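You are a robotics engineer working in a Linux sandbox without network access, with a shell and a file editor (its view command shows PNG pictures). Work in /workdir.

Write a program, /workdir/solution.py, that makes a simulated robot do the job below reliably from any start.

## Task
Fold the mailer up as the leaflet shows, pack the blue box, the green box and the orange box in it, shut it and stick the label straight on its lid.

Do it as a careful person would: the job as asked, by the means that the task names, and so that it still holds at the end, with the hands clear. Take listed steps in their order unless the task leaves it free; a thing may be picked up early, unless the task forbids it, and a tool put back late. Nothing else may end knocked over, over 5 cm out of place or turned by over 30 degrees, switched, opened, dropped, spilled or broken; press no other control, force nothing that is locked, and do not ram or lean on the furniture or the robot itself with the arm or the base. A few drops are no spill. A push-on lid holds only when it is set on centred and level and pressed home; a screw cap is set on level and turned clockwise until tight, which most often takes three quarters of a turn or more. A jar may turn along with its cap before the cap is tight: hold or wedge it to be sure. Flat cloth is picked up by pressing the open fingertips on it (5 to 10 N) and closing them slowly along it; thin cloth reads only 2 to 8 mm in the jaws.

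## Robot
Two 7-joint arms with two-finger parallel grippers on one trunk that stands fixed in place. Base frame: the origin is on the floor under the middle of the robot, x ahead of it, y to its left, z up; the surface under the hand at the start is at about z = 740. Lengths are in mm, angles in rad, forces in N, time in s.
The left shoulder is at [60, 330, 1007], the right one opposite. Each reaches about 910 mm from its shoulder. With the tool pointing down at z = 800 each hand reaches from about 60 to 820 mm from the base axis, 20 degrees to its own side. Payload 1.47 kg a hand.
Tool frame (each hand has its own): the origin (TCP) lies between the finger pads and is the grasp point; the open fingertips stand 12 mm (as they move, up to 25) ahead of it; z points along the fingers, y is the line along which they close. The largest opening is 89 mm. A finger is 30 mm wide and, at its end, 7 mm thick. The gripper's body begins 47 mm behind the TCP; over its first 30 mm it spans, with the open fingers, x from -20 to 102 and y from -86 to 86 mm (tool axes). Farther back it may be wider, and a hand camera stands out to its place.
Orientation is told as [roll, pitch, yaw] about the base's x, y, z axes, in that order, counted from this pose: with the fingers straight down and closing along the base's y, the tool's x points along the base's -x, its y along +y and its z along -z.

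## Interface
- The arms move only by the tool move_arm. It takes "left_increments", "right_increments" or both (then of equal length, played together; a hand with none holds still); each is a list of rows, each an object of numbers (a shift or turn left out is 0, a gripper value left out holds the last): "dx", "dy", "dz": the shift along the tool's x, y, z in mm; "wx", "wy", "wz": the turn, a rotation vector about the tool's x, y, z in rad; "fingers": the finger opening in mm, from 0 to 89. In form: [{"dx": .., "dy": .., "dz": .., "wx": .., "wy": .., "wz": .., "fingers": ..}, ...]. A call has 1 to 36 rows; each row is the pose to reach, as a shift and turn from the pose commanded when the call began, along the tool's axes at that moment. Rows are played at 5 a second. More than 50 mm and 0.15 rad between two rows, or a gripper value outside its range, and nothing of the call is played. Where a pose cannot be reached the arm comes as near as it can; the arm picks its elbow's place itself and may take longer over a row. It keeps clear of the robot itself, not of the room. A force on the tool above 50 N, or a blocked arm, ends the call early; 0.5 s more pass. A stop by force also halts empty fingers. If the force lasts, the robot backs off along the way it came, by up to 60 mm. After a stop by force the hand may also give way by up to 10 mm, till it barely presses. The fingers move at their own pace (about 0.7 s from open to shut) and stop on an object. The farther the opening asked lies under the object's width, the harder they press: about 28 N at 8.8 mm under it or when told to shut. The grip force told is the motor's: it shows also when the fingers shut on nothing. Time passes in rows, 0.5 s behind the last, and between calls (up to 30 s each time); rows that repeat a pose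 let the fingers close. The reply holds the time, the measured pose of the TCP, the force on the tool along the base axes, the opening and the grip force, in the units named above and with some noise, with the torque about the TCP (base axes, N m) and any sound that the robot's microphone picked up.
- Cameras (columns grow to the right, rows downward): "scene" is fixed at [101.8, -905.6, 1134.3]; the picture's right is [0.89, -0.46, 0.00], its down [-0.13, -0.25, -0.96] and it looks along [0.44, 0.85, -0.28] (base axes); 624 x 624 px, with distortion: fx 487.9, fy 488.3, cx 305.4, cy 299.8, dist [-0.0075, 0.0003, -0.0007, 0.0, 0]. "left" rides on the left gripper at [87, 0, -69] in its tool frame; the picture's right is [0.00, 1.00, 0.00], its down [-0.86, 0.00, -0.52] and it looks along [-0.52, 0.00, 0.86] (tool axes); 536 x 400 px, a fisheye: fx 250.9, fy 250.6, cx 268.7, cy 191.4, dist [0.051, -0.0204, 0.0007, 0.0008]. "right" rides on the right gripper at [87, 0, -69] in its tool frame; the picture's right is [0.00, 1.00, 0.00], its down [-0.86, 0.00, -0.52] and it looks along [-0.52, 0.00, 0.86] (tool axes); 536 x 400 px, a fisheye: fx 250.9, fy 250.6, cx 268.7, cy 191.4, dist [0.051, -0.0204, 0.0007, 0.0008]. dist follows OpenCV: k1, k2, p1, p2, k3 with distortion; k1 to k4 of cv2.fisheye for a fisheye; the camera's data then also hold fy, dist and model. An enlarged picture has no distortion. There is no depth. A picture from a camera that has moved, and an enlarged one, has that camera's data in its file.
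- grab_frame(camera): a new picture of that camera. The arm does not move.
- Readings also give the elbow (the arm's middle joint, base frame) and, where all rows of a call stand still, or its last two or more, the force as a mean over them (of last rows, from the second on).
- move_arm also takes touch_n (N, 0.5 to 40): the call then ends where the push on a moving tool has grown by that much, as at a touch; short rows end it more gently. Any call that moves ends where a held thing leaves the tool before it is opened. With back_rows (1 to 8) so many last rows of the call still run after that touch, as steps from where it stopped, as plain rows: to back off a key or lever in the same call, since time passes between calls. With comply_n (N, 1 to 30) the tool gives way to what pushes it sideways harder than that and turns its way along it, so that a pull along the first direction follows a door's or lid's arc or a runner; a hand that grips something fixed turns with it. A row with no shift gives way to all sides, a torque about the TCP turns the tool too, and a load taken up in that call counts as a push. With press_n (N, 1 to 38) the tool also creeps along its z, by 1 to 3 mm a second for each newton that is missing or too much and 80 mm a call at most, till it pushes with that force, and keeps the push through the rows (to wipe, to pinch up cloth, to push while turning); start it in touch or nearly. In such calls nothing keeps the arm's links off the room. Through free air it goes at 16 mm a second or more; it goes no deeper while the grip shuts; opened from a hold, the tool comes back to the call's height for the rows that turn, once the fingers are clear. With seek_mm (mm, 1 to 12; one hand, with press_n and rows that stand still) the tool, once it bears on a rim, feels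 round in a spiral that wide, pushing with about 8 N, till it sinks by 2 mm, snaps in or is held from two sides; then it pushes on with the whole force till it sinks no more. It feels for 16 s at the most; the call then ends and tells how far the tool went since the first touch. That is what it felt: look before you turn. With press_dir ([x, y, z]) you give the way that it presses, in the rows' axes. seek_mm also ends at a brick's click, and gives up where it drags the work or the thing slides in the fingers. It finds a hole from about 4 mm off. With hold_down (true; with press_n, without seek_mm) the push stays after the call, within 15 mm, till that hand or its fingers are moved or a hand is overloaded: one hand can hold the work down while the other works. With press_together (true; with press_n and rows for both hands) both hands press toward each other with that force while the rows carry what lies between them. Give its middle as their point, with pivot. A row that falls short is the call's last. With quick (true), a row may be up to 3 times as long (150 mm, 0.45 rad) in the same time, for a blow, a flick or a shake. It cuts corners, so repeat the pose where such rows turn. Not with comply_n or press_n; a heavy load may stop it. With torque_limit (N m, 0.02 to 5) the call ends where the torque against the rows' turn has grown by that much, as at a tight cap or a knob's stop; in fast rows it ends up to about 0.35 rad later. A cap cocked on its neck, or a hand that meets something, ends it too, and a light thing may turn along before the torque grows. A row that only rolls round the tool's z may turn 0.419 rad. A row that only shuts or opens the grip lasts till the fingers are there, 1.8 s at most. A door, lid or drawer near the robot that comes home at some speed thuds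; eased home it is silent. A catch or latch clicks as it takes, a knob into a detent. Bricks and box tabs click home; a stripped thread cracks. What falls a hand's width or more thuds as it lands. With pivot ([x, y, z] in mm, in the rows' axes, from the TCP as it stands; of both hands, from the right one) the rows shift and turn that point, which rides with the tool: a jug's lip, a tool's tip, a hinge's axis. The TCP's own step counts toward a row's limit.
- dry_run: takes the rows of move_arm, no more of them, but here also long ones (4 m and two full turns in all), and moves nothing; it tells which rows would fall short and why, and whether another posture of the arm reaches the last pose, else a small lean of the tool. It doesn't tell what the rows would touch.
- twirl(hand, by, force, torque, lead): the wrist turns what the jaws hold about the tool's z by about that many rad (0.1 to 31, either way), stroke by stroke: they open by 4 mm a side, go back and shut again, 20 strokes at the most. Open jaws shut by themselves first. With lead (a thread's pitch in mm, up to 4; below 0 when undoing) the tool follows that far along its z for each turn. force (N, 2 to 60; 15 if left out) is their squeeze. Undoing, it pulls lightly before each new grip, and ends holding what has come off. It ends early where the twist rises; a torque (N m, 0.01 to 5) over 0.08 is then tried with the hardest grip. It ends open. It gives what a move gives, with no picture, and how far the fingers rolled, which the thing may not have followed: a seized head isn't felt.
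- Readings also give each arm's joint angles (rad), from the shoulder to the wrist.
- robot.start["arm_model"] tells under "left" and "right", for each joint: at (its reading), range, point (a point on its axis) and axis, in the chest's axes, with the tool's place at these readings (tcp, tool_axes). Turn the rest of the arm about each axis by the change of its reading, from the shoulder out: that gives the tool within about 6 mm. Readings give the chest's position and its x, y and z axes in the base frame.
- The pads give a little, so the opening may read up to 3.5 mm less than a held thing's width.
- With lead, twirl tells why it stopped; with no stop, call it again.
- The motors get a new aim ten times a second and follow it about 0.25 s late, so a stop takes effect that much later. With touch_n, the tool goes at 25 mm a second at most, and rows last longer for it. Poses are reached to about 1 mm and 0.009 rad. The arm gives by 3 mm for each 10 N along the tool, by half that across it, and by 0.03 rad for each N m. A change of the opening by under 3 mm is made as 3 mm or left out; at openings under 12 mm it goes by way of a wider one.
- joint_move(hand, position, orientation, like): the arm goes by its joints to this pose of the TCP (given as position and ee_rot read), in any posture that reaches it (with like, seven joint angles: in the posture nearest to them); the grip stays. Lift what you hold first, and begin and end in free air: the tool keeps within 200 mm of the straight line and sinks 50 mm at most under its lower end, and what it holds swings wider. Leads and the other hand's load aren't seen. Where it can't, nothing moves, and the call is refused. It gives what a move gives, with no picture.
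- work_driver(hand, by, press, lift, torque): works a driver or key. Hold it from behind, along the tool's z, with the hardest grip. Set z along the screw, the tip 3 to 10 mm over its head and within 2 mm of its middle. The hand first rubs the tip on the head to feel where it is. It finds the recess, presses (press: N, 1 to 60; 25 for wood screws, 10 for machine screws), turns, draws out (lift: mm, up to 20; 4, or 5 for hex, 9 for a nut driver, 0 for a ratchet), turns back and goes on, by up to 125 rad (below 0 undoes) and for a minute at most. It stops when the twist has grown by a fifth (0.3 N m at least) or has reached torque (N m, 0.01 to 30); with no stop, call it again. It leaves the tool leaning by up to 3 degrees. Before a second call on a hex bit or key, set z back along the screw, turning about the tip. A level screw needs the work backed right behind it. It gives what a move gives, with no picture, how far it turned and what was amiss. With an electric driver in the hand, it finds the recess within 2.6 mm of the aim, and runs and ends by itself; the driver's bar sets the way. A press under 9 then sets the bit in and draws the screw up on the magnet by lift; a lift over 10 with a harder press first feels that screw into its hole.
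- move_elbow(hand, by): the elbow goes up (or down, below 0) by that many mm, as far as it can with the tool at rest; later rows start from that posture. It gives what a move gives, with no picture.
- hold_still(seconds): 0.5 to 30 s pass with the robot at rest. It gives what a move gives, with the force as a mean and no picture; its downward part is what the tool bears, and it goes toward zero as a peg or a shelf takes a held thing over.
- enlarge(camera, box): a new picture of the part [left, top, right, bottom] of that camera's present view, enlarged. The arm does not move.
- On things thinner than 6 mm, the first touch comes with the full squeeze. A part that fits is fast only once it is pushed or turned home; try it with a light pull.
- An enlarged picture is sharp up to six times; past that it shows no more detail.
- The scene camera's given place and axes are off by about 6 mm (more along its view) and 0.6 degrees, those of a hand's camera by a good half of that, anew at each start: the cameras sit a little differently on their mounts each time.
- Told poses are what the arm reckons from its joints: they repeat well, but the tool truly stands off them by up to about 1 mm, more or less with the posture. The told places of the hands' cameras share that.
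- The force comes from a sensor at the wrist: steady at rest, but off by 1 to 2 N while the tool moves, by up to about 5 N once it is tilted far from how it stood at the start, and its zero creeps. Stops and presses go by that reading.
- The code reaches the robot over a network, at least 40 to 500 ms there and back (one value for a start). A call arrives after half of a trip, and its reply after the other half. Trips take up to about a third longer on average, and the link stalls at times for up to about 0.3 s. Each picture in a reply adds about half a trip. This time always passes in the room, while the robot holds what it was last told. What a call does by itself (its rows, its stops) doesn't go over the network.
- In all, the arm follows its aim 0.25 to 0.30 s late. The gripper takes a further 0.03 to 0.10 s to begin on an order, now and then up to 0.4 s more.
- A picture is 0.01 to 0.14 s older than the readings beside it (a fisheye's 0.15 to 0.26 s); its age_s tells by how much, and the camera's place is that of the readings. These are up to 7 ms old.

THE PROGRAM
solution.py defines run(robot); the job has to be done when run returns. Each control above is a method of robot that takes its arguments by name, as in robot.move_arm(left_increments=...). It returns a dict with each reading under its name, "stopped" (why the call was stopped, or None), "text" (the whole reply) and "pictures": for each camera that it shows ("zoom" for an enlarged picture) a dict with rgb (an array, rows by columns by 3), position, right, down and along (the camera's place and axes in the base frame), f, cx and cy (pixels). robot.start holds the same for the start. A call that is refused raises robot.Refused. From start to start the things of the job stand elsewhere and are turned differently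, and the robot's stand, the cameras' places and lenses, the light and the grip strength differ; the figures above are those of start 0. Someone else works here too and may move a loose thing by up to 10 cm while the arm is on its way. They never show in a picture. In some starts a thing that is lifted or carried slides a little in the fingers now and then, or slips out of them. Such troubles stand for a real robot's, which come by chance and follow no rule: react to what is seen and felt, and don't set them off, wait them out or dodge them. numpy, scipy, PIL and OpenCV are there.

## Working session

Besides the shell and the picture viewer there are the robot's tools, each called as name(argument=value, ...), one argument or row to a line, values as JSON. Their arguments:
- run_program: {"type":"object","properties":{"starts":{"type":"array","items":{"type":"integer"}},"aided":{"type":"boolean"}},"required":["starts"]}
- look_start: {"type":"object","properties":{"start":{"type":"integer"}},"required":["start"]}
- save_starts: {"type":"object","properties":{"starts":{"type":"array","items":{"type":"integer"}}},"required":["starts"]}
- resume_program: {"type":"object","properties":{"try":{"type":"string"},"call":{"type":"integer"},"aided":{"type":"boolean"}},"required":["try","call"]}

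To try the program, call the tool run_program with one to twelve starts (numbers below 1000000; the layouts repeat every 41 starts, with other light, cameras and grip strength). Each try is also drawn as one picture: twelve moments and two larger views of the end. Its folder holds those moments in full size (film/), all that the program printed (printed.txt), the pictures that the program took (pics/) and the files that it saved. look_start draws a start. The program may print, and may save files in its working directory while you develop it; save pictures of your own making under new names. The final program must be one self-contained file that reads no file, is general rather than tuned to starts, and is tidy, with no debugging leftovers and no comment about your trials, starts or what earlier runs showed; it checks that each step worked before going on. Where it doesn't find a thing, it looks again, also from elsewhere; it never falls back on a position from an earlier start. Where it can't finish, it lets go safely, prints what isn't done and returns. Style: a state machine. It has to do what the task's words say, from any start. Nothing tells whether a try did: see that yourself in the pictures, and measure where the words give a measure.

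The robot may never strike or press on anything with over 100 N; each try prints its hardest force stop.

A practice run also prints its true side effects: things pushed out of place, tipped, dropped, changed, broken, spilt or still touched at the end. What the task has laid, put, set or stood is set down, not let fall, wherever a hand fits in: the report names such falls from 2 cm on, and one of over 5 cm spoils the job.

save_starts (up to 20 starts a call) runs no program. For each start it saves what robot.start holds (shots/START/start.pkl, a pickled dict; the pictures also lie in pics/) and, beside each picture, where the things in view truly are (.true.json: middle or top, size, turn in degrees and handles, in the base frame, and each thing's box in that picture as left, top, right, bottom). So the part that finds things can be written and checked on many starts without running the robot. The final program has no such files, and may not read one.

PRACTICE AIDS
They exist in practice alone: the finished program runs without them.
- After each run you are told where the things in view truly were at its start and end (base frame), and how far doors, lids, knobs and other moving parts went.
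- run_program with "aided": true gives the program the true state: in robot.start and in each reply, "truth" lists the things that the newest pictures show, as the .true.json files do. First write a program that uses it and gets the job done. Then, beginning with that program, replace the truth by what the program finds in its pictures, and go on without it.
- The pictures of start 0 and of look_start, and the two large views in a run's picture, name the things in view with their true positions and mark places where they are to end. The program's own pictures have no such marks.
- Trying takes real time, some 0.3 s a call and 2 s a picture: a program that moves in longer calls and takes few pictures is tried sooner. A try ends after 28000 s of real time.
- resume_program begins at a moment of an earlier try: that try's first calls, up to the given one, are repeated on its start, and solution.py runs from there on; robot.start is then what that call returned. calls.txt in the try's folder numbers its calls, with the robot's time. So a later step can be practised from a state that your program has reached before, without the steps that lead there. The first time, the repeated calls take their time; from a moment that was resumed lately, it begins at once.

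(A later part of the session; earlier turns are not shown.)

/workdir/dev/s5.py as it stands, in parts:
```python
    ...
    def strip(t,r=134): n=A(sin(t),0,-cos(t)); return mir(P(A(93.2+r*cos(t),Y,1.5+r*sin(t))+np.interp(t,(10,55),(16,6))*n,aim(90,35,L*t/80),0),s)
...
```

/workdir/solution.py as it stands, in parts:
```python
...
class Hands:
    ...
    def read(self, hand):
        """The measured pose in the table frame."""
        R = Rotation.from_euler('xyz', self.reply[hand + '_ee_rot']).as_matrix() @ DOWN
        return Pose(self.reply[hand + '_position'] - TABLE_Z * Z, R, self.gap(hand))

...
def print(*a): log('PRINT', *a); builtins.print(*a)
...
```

```bash
cd /workdir && sed -n 1,400p dev/src/d_job.py
```

```text
# ---------------------------------------------------------------- the job

SLOTS = {'blue': (0, 47), 'green': (-12, -48), 'orange': (0, 0)}
SPRINGY = ('lid', 'tuck', 'left wing', 'right wing')


class Job:
    """What is known about the things on the table, and the steps that work on them.

    `angles` holds the mailer's hinge angles, `boxes` each box's frame and extents, `room` the distances from all
    that is fixed, and `goal` the blank's work place. `carrier` is the hand that holds a box, `fallen` a box that
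    has slipped and was not taken up since, and `label_hold` the way in which the right hand holds the label.
    """

    def __init__(self, robot):
        self.robot, self.hands = robot, Hands(robot)
        self.mounts = {hand: np.zeros(6) for hand in OTHER}
        self.mailer = self.label = self.room = self.goal = None
        self.angles, self.boxes, self.clicks_before, self.tried = {}, {}, {}, Counter()
        self.carrier = self.fallen = self.label_hold = None

    # ------------------------------------------------------------ looking

    def view(self, hand):
        self.hands.go(hand, *[self.hands.at(hand)] * 2)
        picture = self.robot.grab_frame(camera=hand)['pictures'][hand]
        return View(picture, hand, self.hands.gap(hand), self.mounts[hand])

    def look(self, hand, target, bearing, elevation=60, distance=400):
        """A picture of a place on the table, from a bearing that counts from the robot toward the hand's side."""
        pose = overhead(hand, looking(target, 180 + SIDE[hand] * bearing, elevation, distance), 0)
        self.hands.fly(hand, self.hands.frame.into(pose))
        return self.view(hand)

    def measure(self, views, free=(), search=True, anyhow=False):
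        """Update the mailer's place and the `free` angles; tells whether the pictures show it well enough."""
        starts = [self.mailer]
        if search:
            score, rough = spot_mailer(views, self.angles, self.mailer, anyhow)
            if score < 0.45:
                return False
            starts = [rough] if rough.near(self.mailer, 8, 4) else [rough, self.mailer]
        loose = sorted({*free, *(name for name in SPRINGY if name in self.angles)})
        fits = [fit_mailer(views, start, self.angles, loose) for start in starts]
        frame, angles, support = max(fits, key=lambda fit: fit[2])
        if support < 35:
            return False
        self.mailer = self.hands.frame = frame
        self.angles.update({name: angles[name] for name in free})
        return True

    def middle(self):
        """The point to look at for the mailer, drawn in to where the cameras reach."""
        return np.minimum(self.mailer.points((0, 20, 30)), (540, 400, 30))

    def locate(self, hand, free=(), alone=True):
        """Find the mailer where it now is; the hands' poses count in its frame from here on."""
        if alone:
            self.retire(OTHER[hand])
        views = []
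        for bearing in (70, 30, 110):
            views.append(self.look(hand, self.middle(), bearing))
            if self.measure(views, free):
                return
        if not self.measure(views, free, anyhow=True):
            raise Trouble('the mailer does not show')

    def verify(self, hand, changes, *setbacks):
        """Take on new hinge angles if the mailer's silhouette shows them; else the old ones or those of a setback."""
        new = {**self.angles, **changes}
        rivals = [self.angles] + [{**new, **setback} for setback in setbacks]

        def signs(eye):
            return [telltale(self.mailer.local(eye), new, rival) for rival in rivals]

        def worth(look):
            eye = outlook(self.middle(), 180 + SIDE[hand] * look[0], look[1], 400)
            return min(abs(sign).sum() for sign in signs(eye))

        self.retire(OTHER[hand])
        self.angles, evidence = new, np.zeros(len(rivals))
        for look in sorted(itertools.product((30, 70, 110), (60, 42)), key=worth, reverse=True)[:3]:
            view = self.look(hand, self.middle(), *look)
            self.measure([view], search=False)
            cells = signs(view.place)
            scores = np.array([agreement(view, self.mailer, sign) for sign in cells])
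            if scores.min() > 0.3:
                return
            evidence += scores * [abs(sign).sum() for sign in cells]
        self.angles = rivals[evidence.argmin()]
        raise Trouble('the fold has not taken')

    def confirm(self, hand):
        """A last look from where the hand is, in case the mailer was moved."""
        before = self.mailer
        if self.measure([self.view(hand)]) and not before.near(self.mailer, 8, 4):
            raise Trouble('the mailer has moved')

    def find_box(self, name, views, area=Map(200, 850, -500, 650, 2), tolerance=2.6):
        """Update a box from the picture that shows it best; tells whether any does."""
        error, *found = min((spot_box(view, name, area) for view in views), key=lambda spot: spot[0])
        if error < tolerance:
            self.boxes[name] = found
        return error < tolerance

    def refind_box(self, name, view):
        """Update a box, which may lean on something, and its neighbours from a picture of its last place."""
        x, y, _ = self.boxes[name][0]
        area = Map(x - 170, x + 170, y - 170, y + 170, 1.5)
        for other in self.boxes.keys() - {name}:
            self.find_box(other, [view], area)
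        return self.find_box(name, [view], area, 4.2)

    def seek_box(self, name):
        """Look for a box round its last place, then all over the table."""
        last = [self.boxes[name][0].origin] if name in self.boxes else []
        for target in (*last, *[vec(x, y, 0) for y in (300, 60, -200) for x in (560, 380)]):
            hand = 'left' if target[1] > -60 else 'right'
            self.retire(OTHER[hand])
            view = self.look(hand, np.minimum(target, (640, 460, 0)), 0, 75, 380)
            if self.find_box(name, [view]) or (last and self.refind_box(name, view)):
                return
        raise Trouble(f'the {name} box does not show')

    def find_label(self, views, area=Map(200, 850, -600, 300, 2)):
        """Update the label from the first picture that shows it; tells whether any does."""
        for view in views:
            label = spot_label(view, area)
            if label:
                self.label = label
                return True
        return False

    def seek_label(self):
        """Look for the label round its last place, then all over the table."""
        last = [self.label.origin] if self.label else []
        for target in (*last, *[vec(x, y, 0) for y in (-400, -200, 0) for x in (530, 360)]):
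            for bearing, elevation in ((0, 80), (-60, 65)):
                if self.find_label([self.look('right', target + LABEL_Z * Z, bearing, elevation, 320)]):
                    return
        raise Trouble('the label does not show')

    # ------------------------------------------------------------ small moves

    def retire(self, hand):
        if np.linalg.norm(self.hands.aim[hand].p - REST[hand].p) > 10:
            self.hands.fly(hand, self.hands.frame.into(REST[hand]))

    def easiest(self, options):
        """Of options (hand, path, ...), the one that its arm follows best, or None if all are out of reach."""
        cost, best = min(((self.hands.effort(*option[:2])[0], i) for i, option in enumerate(options)))
        return options[best] if cost < 8 else None

    def pinch(self, hand, least, most, what):
        """Shut the fingers and check that something of the right thickness is between them."""
        if not least < self.hands.grip(hand, 0) < most:
            raise Trouble(f'the fingers have missed the {what}')

    def take(self, hand, pose, opening, thickness, what, *later):
        """Come in along the fingers and grip card."""
        self.hands.fly(hand, pose.jaws(opening).back(80), pose, *later)
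        self.hands.go(hand, pose.jaws(opening))
        self.pinch(hand, thickness - 2, thickness + 3, what)

    def release(self, hand, opening, distance=70):
        self.hands.grip(hand, opening)
        self.hands.go(hand, self.hands.at(hand).back(distance))

    def let_go(self, for_good=False):
        """Set down what is carried, open the fingers and lift both hands clear. The label is kept for another try."""
        hands = self.hands
        if for_good and self.label_hold:
            self.carrier, self.label_hold = 'right', None
        for hand in OTHER:
            with suppress(Trouble):
                if hand == self.carrier:
                    hands.go(hand, hands.at(hand).up(8 - hands.at(hand).p[2]), step=5, touch_n=4)
            with suppress(Trouble):
                if hands.at(hand).p[2] < 250 and not (self.label_hold and hand == 'right'):
                    self.release(hand, min(hands.gap(hand) + 20, 89), 40)
            with suppress(Trouble):
                hands.rise(hand)
        self.carrier = None

    # ------------------------------------------------------------ making room

    def survey(self):
        """Find all things, correct the cameras' mounts on the blank's outline and map the free table."""
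        for mount in self.mounts.values():
            mount[:] = 0
        views = [self.view(hand) for hand in OTHER]
        for side, hand in HAND.items():
            self.retire(OTHER[hand])
            views.append(self.look(hand, vec(380, -200 * side, 0), 0, 88, 440))
            centre = np.minimum(spot_mailer(views, {})[1].points(PIVOT), (500, 300, 0))
            views += [self.look(hand, centre, bearing, 70, 430) for bearing in (-60, 90)]
        score, rough = spot_mailer(views, {})
        self.mailer = fit_mailer(views, rough, {}, calibrate=True)[0]
        singles = [fit_mailer([view], self.mailer, {}) for view in views[2:]]
        if score < 0.6 or sum(support > 60 and self.mailer.near(frame, 3, 3) for frame, _, support in singles) < 5:
            raise Trouble('the pictures do not agree on the blank')
        for name in BOXES:
            if not self.find_box(name, views):
                self.seek_box(name)
        if not self.find_label(views[1:5]):
            self.retire('left')
            self.seek_label()
        loose = [self.mailer.points(shape) for shape in BLANK] + [box_footprint(*box) for box in self.boxes.values()]
        self.room = distances(obstacles(views, loose, self.label))
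        self.goal = work_place(self.room)

    def clear(self):
        """Put aside the boxes that lie where the blank has to go."""
        used = swept(route(self.mailer, self.goal, self.room))
        blocking = [name for name, box in self.boxes.items() if clearance(used, box_outline(*box)).min() < 9]
        if not blocking:
            return None
        name = max(blocking, key=lambda name: self.boxes[name][0].x)
        others = [box for other, box in self.boxes.items() if other != name]
        place = parking_place(used, self.room, others, len(blocking) - 1)
        self.carry(name, *self.approach(name, lambda grip, extents: way_aside(grip, place.out(box_grip(extents)))))
        return 'again'

    def ways(self, name, way):
        """A box's way from each of its grips. With another box close beside it, it is only drawn away, by its ends."""
        frame, extents = self.boxes[name]
        grips = box_grips(frame, extents)
        for other, box in self.boxes.items():
            if other != name and in_the_way(box_outline(*box) + 12 * Z, opened(grips[0])):
                away = -35 * np.sign(frame.local(box[0].origin)[1]) * frame.R[:, 1]
                ends = box_grips(frame._replace(yaw=frame.yaw + 90), extents[[1, 0, 2]])
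                return [way_aside(grip, grip.shift(*away)) for grip in ends]
        return [way(grip, extents) for grip in grips]

    def best_way(self, name, way, mailer):
        """The hand and the path for a box that keep clear of the mailer at some place; None if there are none."""
        self.hands.frame = TABLE
        paths = [path for path in self.ways(name, way) if stays_clear(path, mailer, self.angles)]
        return self.easiest(list(itertools.product(OTHER, paths))) if paths else None

    def approach(self, name, way):
        """Bring the better hand just over a box, looking at it twice on the way down. Gives the hand and its path."""
        def corrected(path):
            if not self.refind_box(name, self.view(hand)):
                self.seek_box(name)
                return None
            return next((other for other in self.ways(name, way) if between(other[0], path[0], 25, 0.4) == 1), None)

        hands = self.hands
        for attempt in range(5):
            best = self.best_way(name, way, self.mailer)
            if attempt and not best:
                raise Trouble(f'the {name} box lies close to the mailer')
            best = best or self.easiest(list(itertools.product(OTHER, self.ways(name, way))))
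            if not best:
                raise Trouble(f'the {name} box is out of reach')
            hand, path = best
            self.retire(OTHER[hand])
            hands.fly(hand, hands.over(hand, path[0], 135).jaws(89), *path)
            path = corrected(path)
            if path:
                hands.go(hand, path[0].up(40).jaws(89))
                path = corrected(path)
            if path:
                return hand, path
        raise Trouble(f'the {name} box does not stay in view')

    def carry(self, name, hand, path, play=16):
        """Take a box from just above, carry it along a path and set it down by touch."""
        def move(*poses, **options):
            touched = hands.go(hand, *poses, **options)
            if hands.reply[hand + '_finger_force'] < 4:
                self.carrier, self.fallen = None, name
                raise Trouble(f'the {name} box has slipped from the fingers')
            return touched

        hands, (grip, *air, entry, down) = self.hands, path
        width, frame = grip.gap + SQUEEZE, self.boxes[name][0]
        hands.go(hand, *[opened(grip, play).above(hands.at(hand).p[2])] * 2)
        if hands.go(hand, opened(grip, play), step=5, touch_n=6):
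            hands.go(hand, hands.at(hand).up(1))
        if not width - 3.7 < hands.grip(hand, grip.gap) < width + 3:
            raise Trouble(f'the fingers have missed the {name} box')
        self.carrier, self.fallen = hand, None
        move(*air, air[-1], step=35, angle=0.12)
        move(entry.up(7), step=5, touch_n=6)
        height = hands.at(hand).p[2] - entry.p[2]
        if height > 45:
            move(*air[::-1], step=25, angle=0.1)
            raise Trouble(f'the {name} box has met the rim')
        if down is not entry:
            hands.go(hand, entry.up(height + 2), down.up(height), step=10)
        hands.go(hand, down.up(-4), step=3, touch_n=3.5)
        self.carrier = None
        hands.grip(hand, width + 7)
        swing = down.R @ grip.R.T
        yaw = frame.yaw + np.degrees(np.arctan2(swing[1, 0], swing[0, 0]))
        self.boxes[name][0] = Frame(*down.back(-reach(width)).p[:2], yaw)
        hands.go(hand, hands.at(hand).back(40), hands.at(hand).back(40).above(130))

    # ------------------------------------------------------------ folding

    def plan_fold(self, name, sides):
        """The easiest way to fold a flat flap: who works and who holds where. None if it is out of reach."""
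        fold, ways = FOLDS[name], []
        flap = fold.flap
        for holder, side, (bearing, camera) in itertools.product(OTHER, sides, fold.holds):
            hold = poke(vec(*fold.held_at, 3), Z, leaning(bearing, 25, camera)).on(side)
            cost, posture = self.hands.effort(holder, [hold])
            for lean in fold.leans if cost < 8 else ():
                path = [pose.on(side) for pose in (
                    flap.hooked(0, 3.5, -6), flap.hooked(58, min(lean, 14), 6),
                    flap.entry(lean).up(45), flap.entry(lean), flap.pushed(fold.bend, lean))]
                total = cost + self.hands.effort(OTHER[holder], path, posture)[0] - lean / 30
                ways.append((total, len(ways), holder, hold, side, lean, path))
        return min(ways)[2:] if ways and min(ways)[0] < 8 else None

    def fold(self, name, panel, way):
        """Hold the blank down, lift a flap's edge with one pad, then bend the flap over with shut fingers.

        After each miss the pad bears on the edge a little harder.
        """
        holder, hold, side, lean, path = way
        hands, worker, fold = self.hands, OTHER[holder], FOLDS[name]
        flap, firm = fold.flap, fold.bite + 1.2 * self.tried[panel]

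        def go(*poses, **options):
            hands.go(worker, *[pose.on(side) for pose in poses], **options)

        self.retire(worker)
        hands.fly(holder, hold.up(25))
        hands.fly(worker, hands.over(worker, path[0], 190), *path)
        self.confirm(worker)
        level = np.clip(hands.feel(worker, path[0]), -2.5, 2.5) - 0.5
        hands.press(holder, hold, 4 * flap.out * (side, 1, 1) - 27 * Z)

        def hooked(angle, bite):
            return flap.hooked(angle, np.interp(angle, (0, 58), (3.5, min(lean, 14))), bite).up(level)

        self.tried[panel] += 1
        go(*[hooked(0, bite) for bite in (-6, -2, 2, 1 + firm / 2, firm, firm)],
           *[hooked(angle, np.interp(angle, (24, 60), (firm, min(firm - 1, 6))))
             for angle in (*range(3, 25, 3), *range(30, 58, 6), 58)], step=8)
        go(hooked(48, 3), hooked(38, -10), hooked(38, -12).up(22), *[flap.entry(lean).up(45)] * 3, flap.entry(lean))
        go(*[flap.pushed(angle, lean) for angle in np.arange(flap.lowest, fold.bend, 8)],
           *[flap.pushed(fold.bend, lean)] * (2 + 5 * fold.dwell), step=12)
        go(*[flap.pushed(angle, lean) for angle in np.linspace(fold.bend, fold.rest - 8, 6)],
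           flap.pushed(fold.rest - 8, lean).shift(*8 * flap.out).up(60))
        hands.go(worker, hands.over(worker, path[0], 190))
        hands.go(holder, hold.up(15), hold.up(100))
        self.verify(worker, {panel: fold.rest})

    def fold_ends(self):
        """Fold up the front wall and the tuck flap; the first is the handle to bring the blank to its work place."""
        self.locate('left')
        in_place = self.mailer.near(self.goal, 10, 5)
        if self.angles and not in_place:
            if not self.clear():
                self.haul(min(self.angles))
            return 'again'
        for name in ('front', 'tuck'):
            way = name not in self.angles and self.plan_fold(name, (1, -1))
            if way:
                self.fold(name, name, way)
                return None if len(self.angles) == 2 and in_place else 'again'
        if len(self.angles) < 2:
            raise Trouble('the blank is out of reach')
        return None

    def grab_flap(self, hand, name, side, *later):
        """Catch a half-raised flap between the fingers and hold it upright."""
        flap = FOLDS[name].flap
        slant = 0.7 * (flap.length - 25) * cos(self.angles[name]) * flap.out
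        path = [flap.handle.shift(*slant * k).up(-4 * k).jaws(gap).on(side)
                for k, gap in ((1, 66), (1, 50), (0.5, 30), (0, 12))]
        self.hands.fly(hand, self.hands.over(hand, path[0], 220), path[0], *later)
        self.confirm(hand)
        self.hands.go(hand, *path)
        self.pinch(hand, 1, 6, name + ' flap')

    def haul(self, name):
        """Slide the blank along its route by an upright flap, as far as one grip will do."""
        path, handle = route(self.mailer, self.goal, self.room), FOLDS[name].flap.handle.up(1.5)
        for count in (len(path), len(path) * 2 // 3 + 1, len(path) // 3 + 1):
            best = self.easiest([(hand, [self.mailer.into(frame.out(handle.on(side))) for frame in path[:count]], side)
                                 for hand in OTHER for side in (1, -1)])
            if best:
                break
        else:
            raise Trouble('no hand can slide the blank')
        hand, poses, side = best
        self.retire(OTHER[hand])
        self.grab_flap(hand, name, side, *poses)
        self.hands.go(hand, *poses, step=14, angle=0.06)
        self.mailer = path[count - 1]
        self.release(hand, 60)

    def fold_back_ear(self, side):
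```

```bash
cd /workdir && sed -n 400,800p dev/src/d_job.py
```

```text
    def fold_back_ear(self, side):
        """Fold up an ear of the back wall while that still lies flat."""
        self.locate(HAND[side])
        way = self.plan_fold('back ear', (side,))
        if not way:
            raise Trouble('the ear is out of reach')
        self.fold('back ear', HAND[side] + ' back ear', way)

    def hold_front(self, side, angle):
        """Grip the front wall and hold the blank down by it, with the wall at an angle."""
        self.take(HAND[side], front_grip(83).on(side), 40, 3, 'front wall')
        self.hands.go(HAND[side], front_grip(angle).up(-2.5).on(side))

    def fold_front_ear(self, side):
        """One hand holds the front wall, a finger of the other sweeps its ear round."""
        hands, worker = self.hands, HAND[side]
        self.locate(worker)
        self.retire(worker)
        self.hold_front(-side, 86)
        start, *sweep = [pose.on(side) for pose in (round_front_ear(0, 20), *map(round_front_ear, range(0, 166, 15)))]
        hands.fly(worker, start.up(110), start, *sweep)
        hands.go(worker, start, *sweep, *sweep[-1:] * 10, step=7)
        hands.go(worker, *[round_front_ear(angle, 3).on(side) for angle in range(150, 60, -15)],
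                 round_front_ear(70, 5).up(90).on(side))
        hands.go(OTHER[worker], front_grip(83).on(-side))
        self.release(OTHER[worker], 30)
        self.verify(worker, {worker + ' front ear': 90})

    def raise_back(self):
        """Raise the back wall by the tuck flap, then take it over by its left ear. The left hand keeps it upright."""
        hands = self.hands
        self.locate('left')
        self.retire('left')
        self.hold_front(1, 91)
        if self.angles.get('back', 0) < 20:
            arc = [tuck_grip(angle).on(-1) for angle in np.linspace(0, 90, 23)]
            self.grab_flap('left', 'tuck', -1, *arc)
            bent = [arc[-1].about(TUCK_HINGE, turn(X, -angle)) for angle in range(0, 36, 5)]
            hands.go('left', *arc, *bent, *bent[-1:] * 20, *bent[::-1], *arc[:11:-1])
            self.angles.update(back=40, tuck=10)
            hands.grip('left', 30)
            hands.go('left', hands.at('left').shift(0, -10, 45))
        self.locate('left', ('back', 'lid', 'tuck'), alone=False)
        arc = [back_ear_grip(angle).on(-1) for angle in np.linspace(self.angles['back'], 91, 12)]
        self.take('left', arc[0], 36, 3, 'back ear', arc[-1])
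        hands.go('left', *arc, arc[-1].up(-1))
        self.angles.update(front=89, back=90, lid=0)
        hands.go('right', front_grip(86))
        self.release('right', 24, 45)
        self.roll_side(1)
        self.release('left', 30)
        self.release('right', 26)

    def roll_side(self, side):
        """Roll a side strip over the ears and press its tab home, while the other hand holds the far side."""
        hands, worker, holder = self.hands, HAND[side], HAND[-side]
        held = hands.at(holder)
        self.clicks_before.setdefault(worker, hands.clicks)

        def go(*poses, **options):
            hands.go(worker, *[pose.on(side) for pose in poses], **options)

        def tilt(*angles):
            return [held.about(vec(-93.2 * side, 0, 0), turn(Y, -side * angle)) for angle in angles]

        hands.fly(worker, *[pose.on(side) for pose in (
            under_strip(255, 28), behind_strip(50), behind_strip(80), on_inner_wall(85), over_side(84, 14))])
        hands.go(holder, *tilt(3, 6, 9, 11, 11))
        go(under_strip(229, 26), step=8)
        hands.go(holder, *tilt(8, 5, 2, 0), held.up(-2))
        go(*map(behind_strip, range(20, 81, 4)), *map(on_inner_wall, (*range(0, 86, 10), 85)))
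        x, _, z = on_inner_wall(85).back(-reach(0)).p
        spread = [over_side(x, z, x + gap) for gap in (10, 20, 30, 40, 50, 60, 60)]
        sink = [over_side(x, height, x + 60) for height in (78, 72, 66)]
        swing = [over_side(*point) for point in ((42, 58), (45, 50), (50, 42), (55, 36), (60, 32), (65, 30), (70, 28))]
        close = [over_side(*point, 96) for point in ((75, 28), (80, 29), (84, 30), (85, 31), (85, 31))]
        go(*spread, *sink, *swing, *close, side_grip(16, 31.5, 26))
        self.angles.update({worker + ' outer': 90, worker + ' top': 90, worker + ' inner': 90})
        self.seat_tab(worker)

    def clicked(self, hand):
        return self.hands.clicks > self.clicks_before[hand]

    def bear_on_wall(self, hand):
        """Loosen the fingers and press on a double wall with the palm, harder as long as its tab has not clicked."""
        hands = self.hands
        hands.grip(hand, 14)
        hands.go(hand, hands.at(hand).up(22 - hands.at(hand).back(-reach(14)).p[2]), step=2)
        for _ in range(8):
            if hands.force(hand)[2] > (18 if self.clicked(hand) else 22):
                break
            hands.go(hand, hands.at(hand).up(-1.5))
        if self.clicked(hand):
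            hands.go(hand, hands.place(hand).up(18).jaws(14))

    def seat_tab(self, hand):
        """Squeeze the double wall and press on it by turns: a squeeze under that load leads the tab to its slot."""
        hands = self.hands
        for _ in range(6):
            self.pinch(hand, 7, 24, 'side wall')
            if hands.gap(hand) > 13:
                hands.grip(hand, 26)
                hands.go(hand, hands.at(hand).up(2))
                continue
            self.bear_on_wall(hand)
            if self.clicked(hand):
                return
        raise Trouble(f'the {hand} tab has not clicked home')

    def fold_left_side(self):
        """Lock the left side. With both long walls drawn upright by that, the right side can be pressed fully down."""
        self.locate('left')
        self.retire('left')
        self.take('right', side_grip(16, 44, 26), 28, 9, 'side wall')
        self.hands.go('right', side_grip(16, 42, 26))
        self.roll_side(-1)
        self.bear_on_wall('right')
        self.release('right', 26)
        self.release('left', 26)

    # ------------------------------------------------------------ packing and shutting

    def slide_tray(self, goal=None):
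        """Slide the tray by its left wall, at first to where the hands can lean toward the robot."""
        if not goal:
            self.locate('left')
            goal = tray_places(self.room)[0]
        self.hands.frame, grip = self.mailer, side_grip(-8, 50, 21).on(-1)
        end = self.mailer.into(goal.out(grip.up(1)))
        self.take('left', grip, 30, 9, 'side wall', end)
        self.hands.go('left', grip.up(1), end, step=12, angle=0.05)
        self.mailer = goal
        self.release('left', 26)

    def pack(self):
        """Look into the tray and put in the next box that is missing, with the tray where that can be done."""
        def into(tray):
            return lambda grip, extents: way_in(grip, extents, tray, *SLOTS[name])

        self.locate('left')
        view = self.look('left', self.mailer.points(20 * Z), 10, 80, 380)
        inside = boxes_inside(view, self.mailer)
        for name in inside:
            if self.misplaced(name, view):
                self.put_right(name)
                return 'again'
        name = next((name for name in SLOTS if name not in inside), None)
        if name and name == self.fallen:
            self.seek_box(name)
        places = tray_places(self.room)
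        goal = next((place for place in places if not name or self.best_way(name, into(place), place)), places[0])
        if not self.mailer.near(goal, 15, 6):
            self.slide_tray(goal)
        elif name:
            self.carry(name, *self.approach(name, into(self.mailer)))
        else:
            return None
        return 'again'

    def misplaced(self, name, view):
        """Whether a box in the tray has fallen there, or lies where the tuck flap is to come down."""
        x, y, _ = self.mailer
        found = self.find_box(name, [view], Map(x - 70, x + 70, y - 110, y + 110, 1.5), 4.2)
        front = self.mailer.local(box_footprint(*self.boxes[name]))[:, 1].min()
        return found and self.tried[name] < 2 and (name == self.fallen or front < -44)

    def put_right(self, name):
        """Take up a box in the tray and set it down in its slot, if the hand fits round it."""
        self.fallen, self.hands.frame = None, TABLE
        self.tried[name] += 1
        grips = [grip.up(3) for grip in box_grips(*self.boxes[name]) if self.mailer.into(grip).R[1, 0] < -0.8]
        if not grips:
            raise Trouble(f'the {name} box lies askew in the tray')
        *_, entry, down = way_in(grips[0], self.boxes[name][1], self.mailer, *SLOTS[name])
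        self.hands.fly('left', opened(grips[0]).up(85), down)
        self.carry(name, 'left', [grips[0], grips[0].up(35), entry.up(38), entry, down], 10)

    def hold_side(self, side):
        """Find the tray and hold it down by a double wall."""
        self.locate(HAND[-side])
        self.retire(HAND[-side])
        grip = side_grip(-10, 53, 35).on(side)
        self.take(HAND[side], grip, 30, 9, 'side wall')
        self.hands.go(HAND[side], grip.up(-5))

    def fold_tuck(self):
        """Bend the tuck flap in only so far that it still springs against the front wall and holds the lid shut."""
        self.hold_side(-1)
        start, sweep = behind_tuck(0).shift(0, 14, 0), [behind_tuck(angle) for angle in range(6, 119, 8)]
        self.hands.fly('right', start.up(40), *sweep)
        self.hands.go('right', start, *sweep, *sweep[-1:] * 3, *sweep[:3:-1], behind_tuck(40).up(60))
        self.hands.go('left', self.hands.at('left').up(5))
        self.release('left', 26)
        self.verify('right', {'tuck': 52})

    def fold_wing(self, side):
        """Bend a wing almost flat against the lid, so that it springs back to a right angle."""
        hands, worker = self.hands, HAND[side]
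        self.hold_side(-side)
        start, sweep = behind_wing(0, 12), [behind_wing(angle).on(side) for angle in range(0, 171, 10)]
        hands.fly(worker, start.shift(90, 0, 60).on(side), *sweep[::4])
        hands.go(worker, start.shift(40, 0, 0).on(side), start.on(side), *sweep, *[behind_wing(170, -6).on(side)] * 12)
        away = behind_wing(80, 10).back(60)
        hands.go(worker, *sweep[:7:-1], away.on(side), away.shift(60, 0, 80).on(side))
        hands.go(OTHER[worker], hands.at(OTHER[worker]).up(5))
        self.release(OTHER[worker], 26)
        self.verify(worker, {worker + ' wing': 93})

    def shut(self):
        """Lead lid and tuck flap down between two pads and press the lid home; the other hand bears on the rim."""
        hands = self.hands
        self.locate('left')
        self.retire('left')
        hands.fly('right', on_rim(0).back(70), on_rim(0))
        hands.go('right', on_rim(-20), on_rim(-4))
        hands.go('right', on_rim(8), step=3)
        home = on_lid(92).on(-1)
        stages = shutting() if self.angles['lid'] < 20 else [[home.up(z) for z in range(90, -1, -6)]]
        hands.fly('left', *[stage[0] for stage in stages], home)
        for stage in (*stages, [home.up(-3)] * 25):
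            hands.go('left', *stage, stage[-1])
        ajar = hands.place('left').p[2] > home.p[2] + 1
        hands.go('left', *[home.up(z) for z in (*range(0, 20, 3), 80, 80)])
        hands.go('right', on_rim(-30), on_rim(-30).back(60))
        if ajar:
            self.angles.update(lid=82, tuck=97)
            raise Trouble('the lid does not go home')
        self.verify('left', {'lid': 91, 'tuck': 88}, {'lid': 53, 'tuck': 46}, {'lid': 76, 'tuck': 95})

    # ------------------------------------------------------------ the label

    def label_ways(self):
        """The right hand's ways, the best first: its path, swing and grip, and the pitch at which it clears the lid."""
        hands, ways = self.hands, []
        for camera, swing in itertools.product((0, 180), (0, 25, -25, 45, -45, 60, 70)):
            grip, pitch = label_grip(camera, swing), np.interp(abs(swing), (25, 45, 70), (25, 30, 45))
            pick, lay = [self.mailer.into(self.label.out(pose)) for pose in label_pick(grip)], label_lay(grip, pitch)
            wrist = np.array([pick[1].back(distance).p for distance in range(0, 260, 20)])
            if (abs(wrist[:, :2]) - (95, 55)).max(1).min() > 65:
                onward = [hands.over('right', pick[-1]), hands.over('right', lay[0]), *lay]
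                for path, extra in ((pick + onward, 0), (pick, 4 + hands.effort('right', lay)[0])):
                    cost = hands.effort('right', path)[0] + extra + max(swing, -2 * swing) / 30
                    ways.append((cost, len(ways), path, swing, grip, pitch))
        if not ways or min(ways)[0] > 20:
            raise Trouble('the label is out of reach')
        return [way[2:] for way in sorted(ways)]

    def held_label(self, grip):
        """The grip as the other hand's camera sees it: the label sags a little, and may have slid between the pads."""
        held, sagged = self.hands.read('right'), grip.about(vec(0, -27, LABEL_Z), turn(X, 4))
        R = held.R @ sagged.R.T
        origin = held.p - R @ sagged.p
        for bearing, elevation in ((110, 75), (80, 65), (140, 65)):
            view = self.look('left', origin + R @ (LABEL_Z * Z), bearing, elevation, 260)
            seen = spot_label(view.moved(origin, R), Map(-90, 90, -90, 90, 2), yaw=0)
            if seen and seen.near(TABLE, 25, 40):
                return seen.into(grip)
        raise Trouble('the label does not show between the fingers')

    def take_label(self):
        """Take the label by its free end and peel it off its feeder."""
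        hands = self.hands
        self.retire('left')
        self.seek_label()
        ways = self.label_ways()
        for path, *hold in ways[:3] + ways[:1]:
            with suppress(OutOfReach):
                hands.fly('right', hands.over('right', path[0]).jaws(20), *path)
                if hands.follows('right', path):
                    break
        hands.go('right', hands.over('right', path[0], 130).jaws(20), path[0].jaws(20), step=48)
        hands.go('right', *[pose.jaws(20) for pose in path[1:3]], step=10)
        hands.go('right', path[2].jaws(14), path[3].jaws(8), path[3])
        self.pinch('right', 0.15, 3, 'label')
        self.label_hold = hold
        hands.go('right', *path[4:7], step=5)

    def stick_label(self):
        """Lay the label's far end on the lid, press that down, let go and wipe the rest on."""
        def dab(x, y, z, lean=0):
            return LABEL_SPOT.out(tips(vec(x, y, LID_Z + z), aim(0, lean, 10)).on(-1 if swing < 0 else 1))

        hands = self.hands
        if not self.label_hold or hands.gap('right') < 0.15:
            self.label_hold = None
            return 'take the label'
        swing, grip, pitch = self.label_hold
        self.locate('left', alone=False)
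        self.retire('left')
        hands.fly('right', *label_lay(grip, pitch))
        _, near, down, off, away = label_lay(self.held_label(grip), pitch)
        hands.go('right', near, near, step=8)
        hands.fly('left', dab(0, 28, 40, -15), dab(0, -34, 0))
        self.label_hold = None
        hands.go('right', down, step=2)
        hands.go('left', dab(0, 28, 10, -15), dab(0, 28, 0, -15), step=3)
        hands.grip('right', 10)
        hands.go('right', off.jaws(10), step=3)
        hands.go('right', away.jaws(10))
        hands.go('left', dab(0, 28, -3), dab(0, -33, -4), dab(0, -33, 8), *[
            dab(x, y, z) for x in (-15, 15) for y, z in ((33, 8), (33, -3), (-33, -4), (-33, 8))], step=5)
        self.retire('left')
        return None

    def inspect(self):
        """A last look at the label on the lid."""
        area = Map(self.mailer.x - 130, self.mailer.x + 130, self.mailer.y - 130, self.mailer.y + 130, 2)
        self.locate('left')
        for bearing in (30, 70, 0):
            seen = spot_label(self.look('left', self.mailer.points(LABEL_SPOT.points(LID_Z * Z)), bearing, 80, 300),
                              area, LID_Z, self.mailer.yaw)
            if seen:
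                break
        self.retire('left')
        wanted = Frame(*self.mailer.points(LABEL_SPOT.origin)[:2], self.mailer.yaw)
        if not seen or not seen.near(wanted, 10, 5):
            print('Not done: the label does not lie straight in its place.')


# ---------------------------------------------------------------- the state machine

STATES = {
    'survey the table': (Job.survey,),
    'make room': (Job.clear,),
    'fold the front wall and the tuck flap': (Job.fold_ends,),
    'fold the right back ear': (Job.fold_back_ear, 1),
    'fold the left back ear': (Job.fold_back_ear, -1),
    'fold the right front ear': (Job.fold_front_ear, 1),
    'fold the left front ear': (Job.fold_front_ear, -1),
    'raise the back wall and lock the right side': (Job.raise_back,),
    'lock the left side': (Job.fold_left_side,),
    'slide the tray out': (Job.slide_tray,),
    'pack the boxes': (Job.pack,),
    'fold in the tuck flap': (Job.fold_tuck,),
    'fold in the right wing': (Job.fold_wing, 1),
    'fold in the left wing': (Job.fold_wing, -1),
    'shut the lid': (Job.shut,),
    'take the label': (Job.take_label,),
    'stick the label on': (Job.stick_label,),
    'inspect the label': (Job.inspect,),
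}


def work(job, state):
    """Run the states from this one on. A step returns None when it is done, 'again', or the state to go back to."""
    order = list(STATES)
    visits, failures = dict.fromkeys(order, 0), dict.fromkeys(order, 0)
    while state:
        step, *arguments = STATES[state]
        visits[state] += 1
        try:
            outcome = step(job, *arguments)
            failures[state] = 0
        except Trouble as trouble:
            print(f'Trying to {state}: {trouble}.')
            job.let_go()
            failures[state] += 1
            outcome = 'again'
        if outcome is None:
            state = dict(zip(order, order[1:])).get(state)
        elif failures[state] > 4 or visits[state] > 24:
            job.let_go(for_good=True)
            print('Not done: ' + ', '.join(order[order.index(state):]) + '.')
            return
        elif outcome != 'again':
            state = outcome


def run(robot):
    work(Job(robot), next(iter(STATES)))
```

```bash
cd /workdir && cat dev/mk.sh dev/brief.sh && dev/brief.sh 079
```

```text
#!/bin/bash
# mk.sh [STOP state|-] [run call]   builds solution.py with the debug wrapper; state = last stateNNN.txt at or before call
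cd /workdir; cat dev/src/*.py dev/dbg.py > solution.py
[ -n "$1" ] && [ "$1" != - ] && echo "STOP = [k for k in STATES if '$1' in k][0]" >> solution.py
if [ -n "$2" ]; then f=$(ls runs/$2/state*.txt | awk -v n=$3 '{k=$0; sub(/.*state/,"",k); if (k+0<=n) f=$0} END{print f}'); echo "RESUME = ($3, *$(cat $f))" >> solution.py; fi
[ -f dev/extra.py ] && cat dev/extra.py >> solution.py
python -m pyflakes solution.py 2>/dev/null | grep -v redefinition | head; python -c "exec(open('/workdir/solution.py').read().replace(\"open('log.txt', 'w')\",'0').replace(\"open('trace.txt', 'w')\",'0').replace(\"open('looks.jsonl', 'w')\",'0'))"
#!/bin/bash
# brief.sh RUN : one block per try, only what is out of the ordinary
for d in $(ls -d /workdir/runs/$1_* | sort -V); do echo "== ${d##*/} $(grep END $d/log.txt | sed -E 's/[\x27{}:]//g' | cut -c5-150) $(grep -oE 'rwt=[0-9]+' $d/log.txt | tail -1) Fmax $(grep -oE ' F[0-9]+ ' $d/log.txt | tr -d 'F ' | sort -n | tail -1)"; grep -E "^  |PRINT|Traceback|Error" $d/log.txt | grep -vE "'back':|False False cam|heard: click|  held right|  box #.* True|  look #[0-9]+ True" | cut -c1-${2:-170}; done
== 079_start1070 t1384 #682 blue [51, 4, 11, -90], green [-52, 6, 11, -91], orange [-1, 5, 11, 90], label [19, 0, 72, 0] rwt=91 Fmax 30
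== 079_start1071 t1571 #708 blue [51, 8, 11, -89], green [-52, 5, 11, 90], orange [-1, 6, 11, 92], label [20, -2, 72, 0] rwt=86 Fmax 29
PRINT Trying to make room: the green box has slipped from the fingers.
== 079_start1072 t1473 #681 blue [53, 7, 11, -90], green [-50, 5, 11, -90], orange [1, 5, 11, 91], label [21, 0, 72, 0] rwt=92 Fmax 26
== 079_start1073 t1439 #675 blue [50, 6, 11, -89], green [-51, 7, 11, 90], orange [0, 6, 11, -90], label [19, 1, 72, -1] rwt=88 Fmax 29
== 079_start1074 t1453 #692 blue [53, 6, 11, -89], green [-48, 5, 11, 90], orange [3, 5, 11, 91], label [21, 2, 72, -1] rwt=90 Fmax 27
== 079_start1075 t1481 #689 blue [50, 7, 11, 91], green [-51, 7, 11, -90], orange [-1, 7, 11, 91], label [19, -2, 72, 0] rwt=91 Fmax 27
== 079_start1076 t1952 #815 blue [53, 8, 11, 91], green [-49, 8, 11, 89], orange [1, 8, 11, -90], label [20, 1, 72, 0] rwt=89 Fmax 28
PRINT Trying to pack the boxes: the blue box has slipped from the fingers.
PRINT Trying to pack the boxes: the green box has slipped from the fingers.
PRINT Trying to pack the boxes: the orange box has slipped from the fingers.
== 079_start1077 t1561 #684 blue [52, 8, 11, 91], green [-51, 6, 11, -90], orange [0, 8, 11, 90], label [20, -3, 72, 0] rwt=89 Fmax 28
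== 079_start1078 t1438 #683 blue [52, 8, 11, -89], green [-51, 5, 11, -90], orange [0, 6, 11, 91], label [19, 0, 72, 0] rwt=90 Fmax 27
== 079_start1079 t1601 #674 blue [51, 6, 11, 91], green [-51, 5, 11, 89], orange [0, 6, 11, 90], label [19, 1, 72, 0] rwt=92 Fmax 28
== 079_start1080 t1445 #680 blue [52, 7, 11, 91], green [-50, 7, 11, 89], orange [0, 6, 11, 90], label [21, 0, 72, -1] rwt=90 Fmax 27
== 079_start1081 t1564 #668 blue [51, 5, 11, 90], green [-51, 5, 11, -90], orange [0, 6, 11, -90], label [20, 0, 72, -1] rwt=90 Fmax 28
```

```bash
cd /workdir && cp -r dev/src dev/src_079 && cat dev/src/*.py > solution.py && python -c "
import ast,re
s=open('solution.py').read()
ast.parse(s)
print(len(s.splitlines()),'lines; longest',max(map(len,s.splitlines())))
for w in ('open(','truth','pickle','np.load','imread','dbg','RESUME','STOP','import os','import sys','time.'):
    print(w, [l.strip()[:70] for l in s.splitlines() if w in l])
print([l.strip() for l in s.splitlines() if 'print(' in l])
exec(s)
"
```

```text
1991 lines; longest 120
open( []
truth []
pickle []
np.load []
imread []
dbg []
RESUME []
STOP []
import os []
import sys []
time. []
['def footprint(frame, x0, x1, y0, y1):', 'def box_footprint(frame, extents, margin=0):', 'return footprint(frame, -x, x, -y, y)', 'return sample_outline(box_footprint(frame, extents)[:, :2])[0]', 'return blocked | ROOM.paint([footprint(label, -38, 38, -38, 115)]) | (ROOM.grid[..., 0] < 180)', 'shapes += [footprint(start, -75, 75, -165, 330),', 'footprint(goal, -290, 290, -130, 125), footprint(goal, -140, 140, -165, 330)]', 'free = table & (used > 12) & (ROOM.paint([box_footprint(*box, 26) for box in others]) == 0)', 'loose = [self.mailer.points(shape) for shape in BLANK] + [box_footprint(*box) for box in self.boxes.values()]', 'front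 = self.mailer.local(box_footprint(*self.boxes[name]))[:, 1].min()', "print('Not done: the label does not lie straight in its place.')", "print(f'Trying to {state}: {trouble}.')", "print('Not done: ' + ', '.join(order[order.index(state):]) + '.')"]
```

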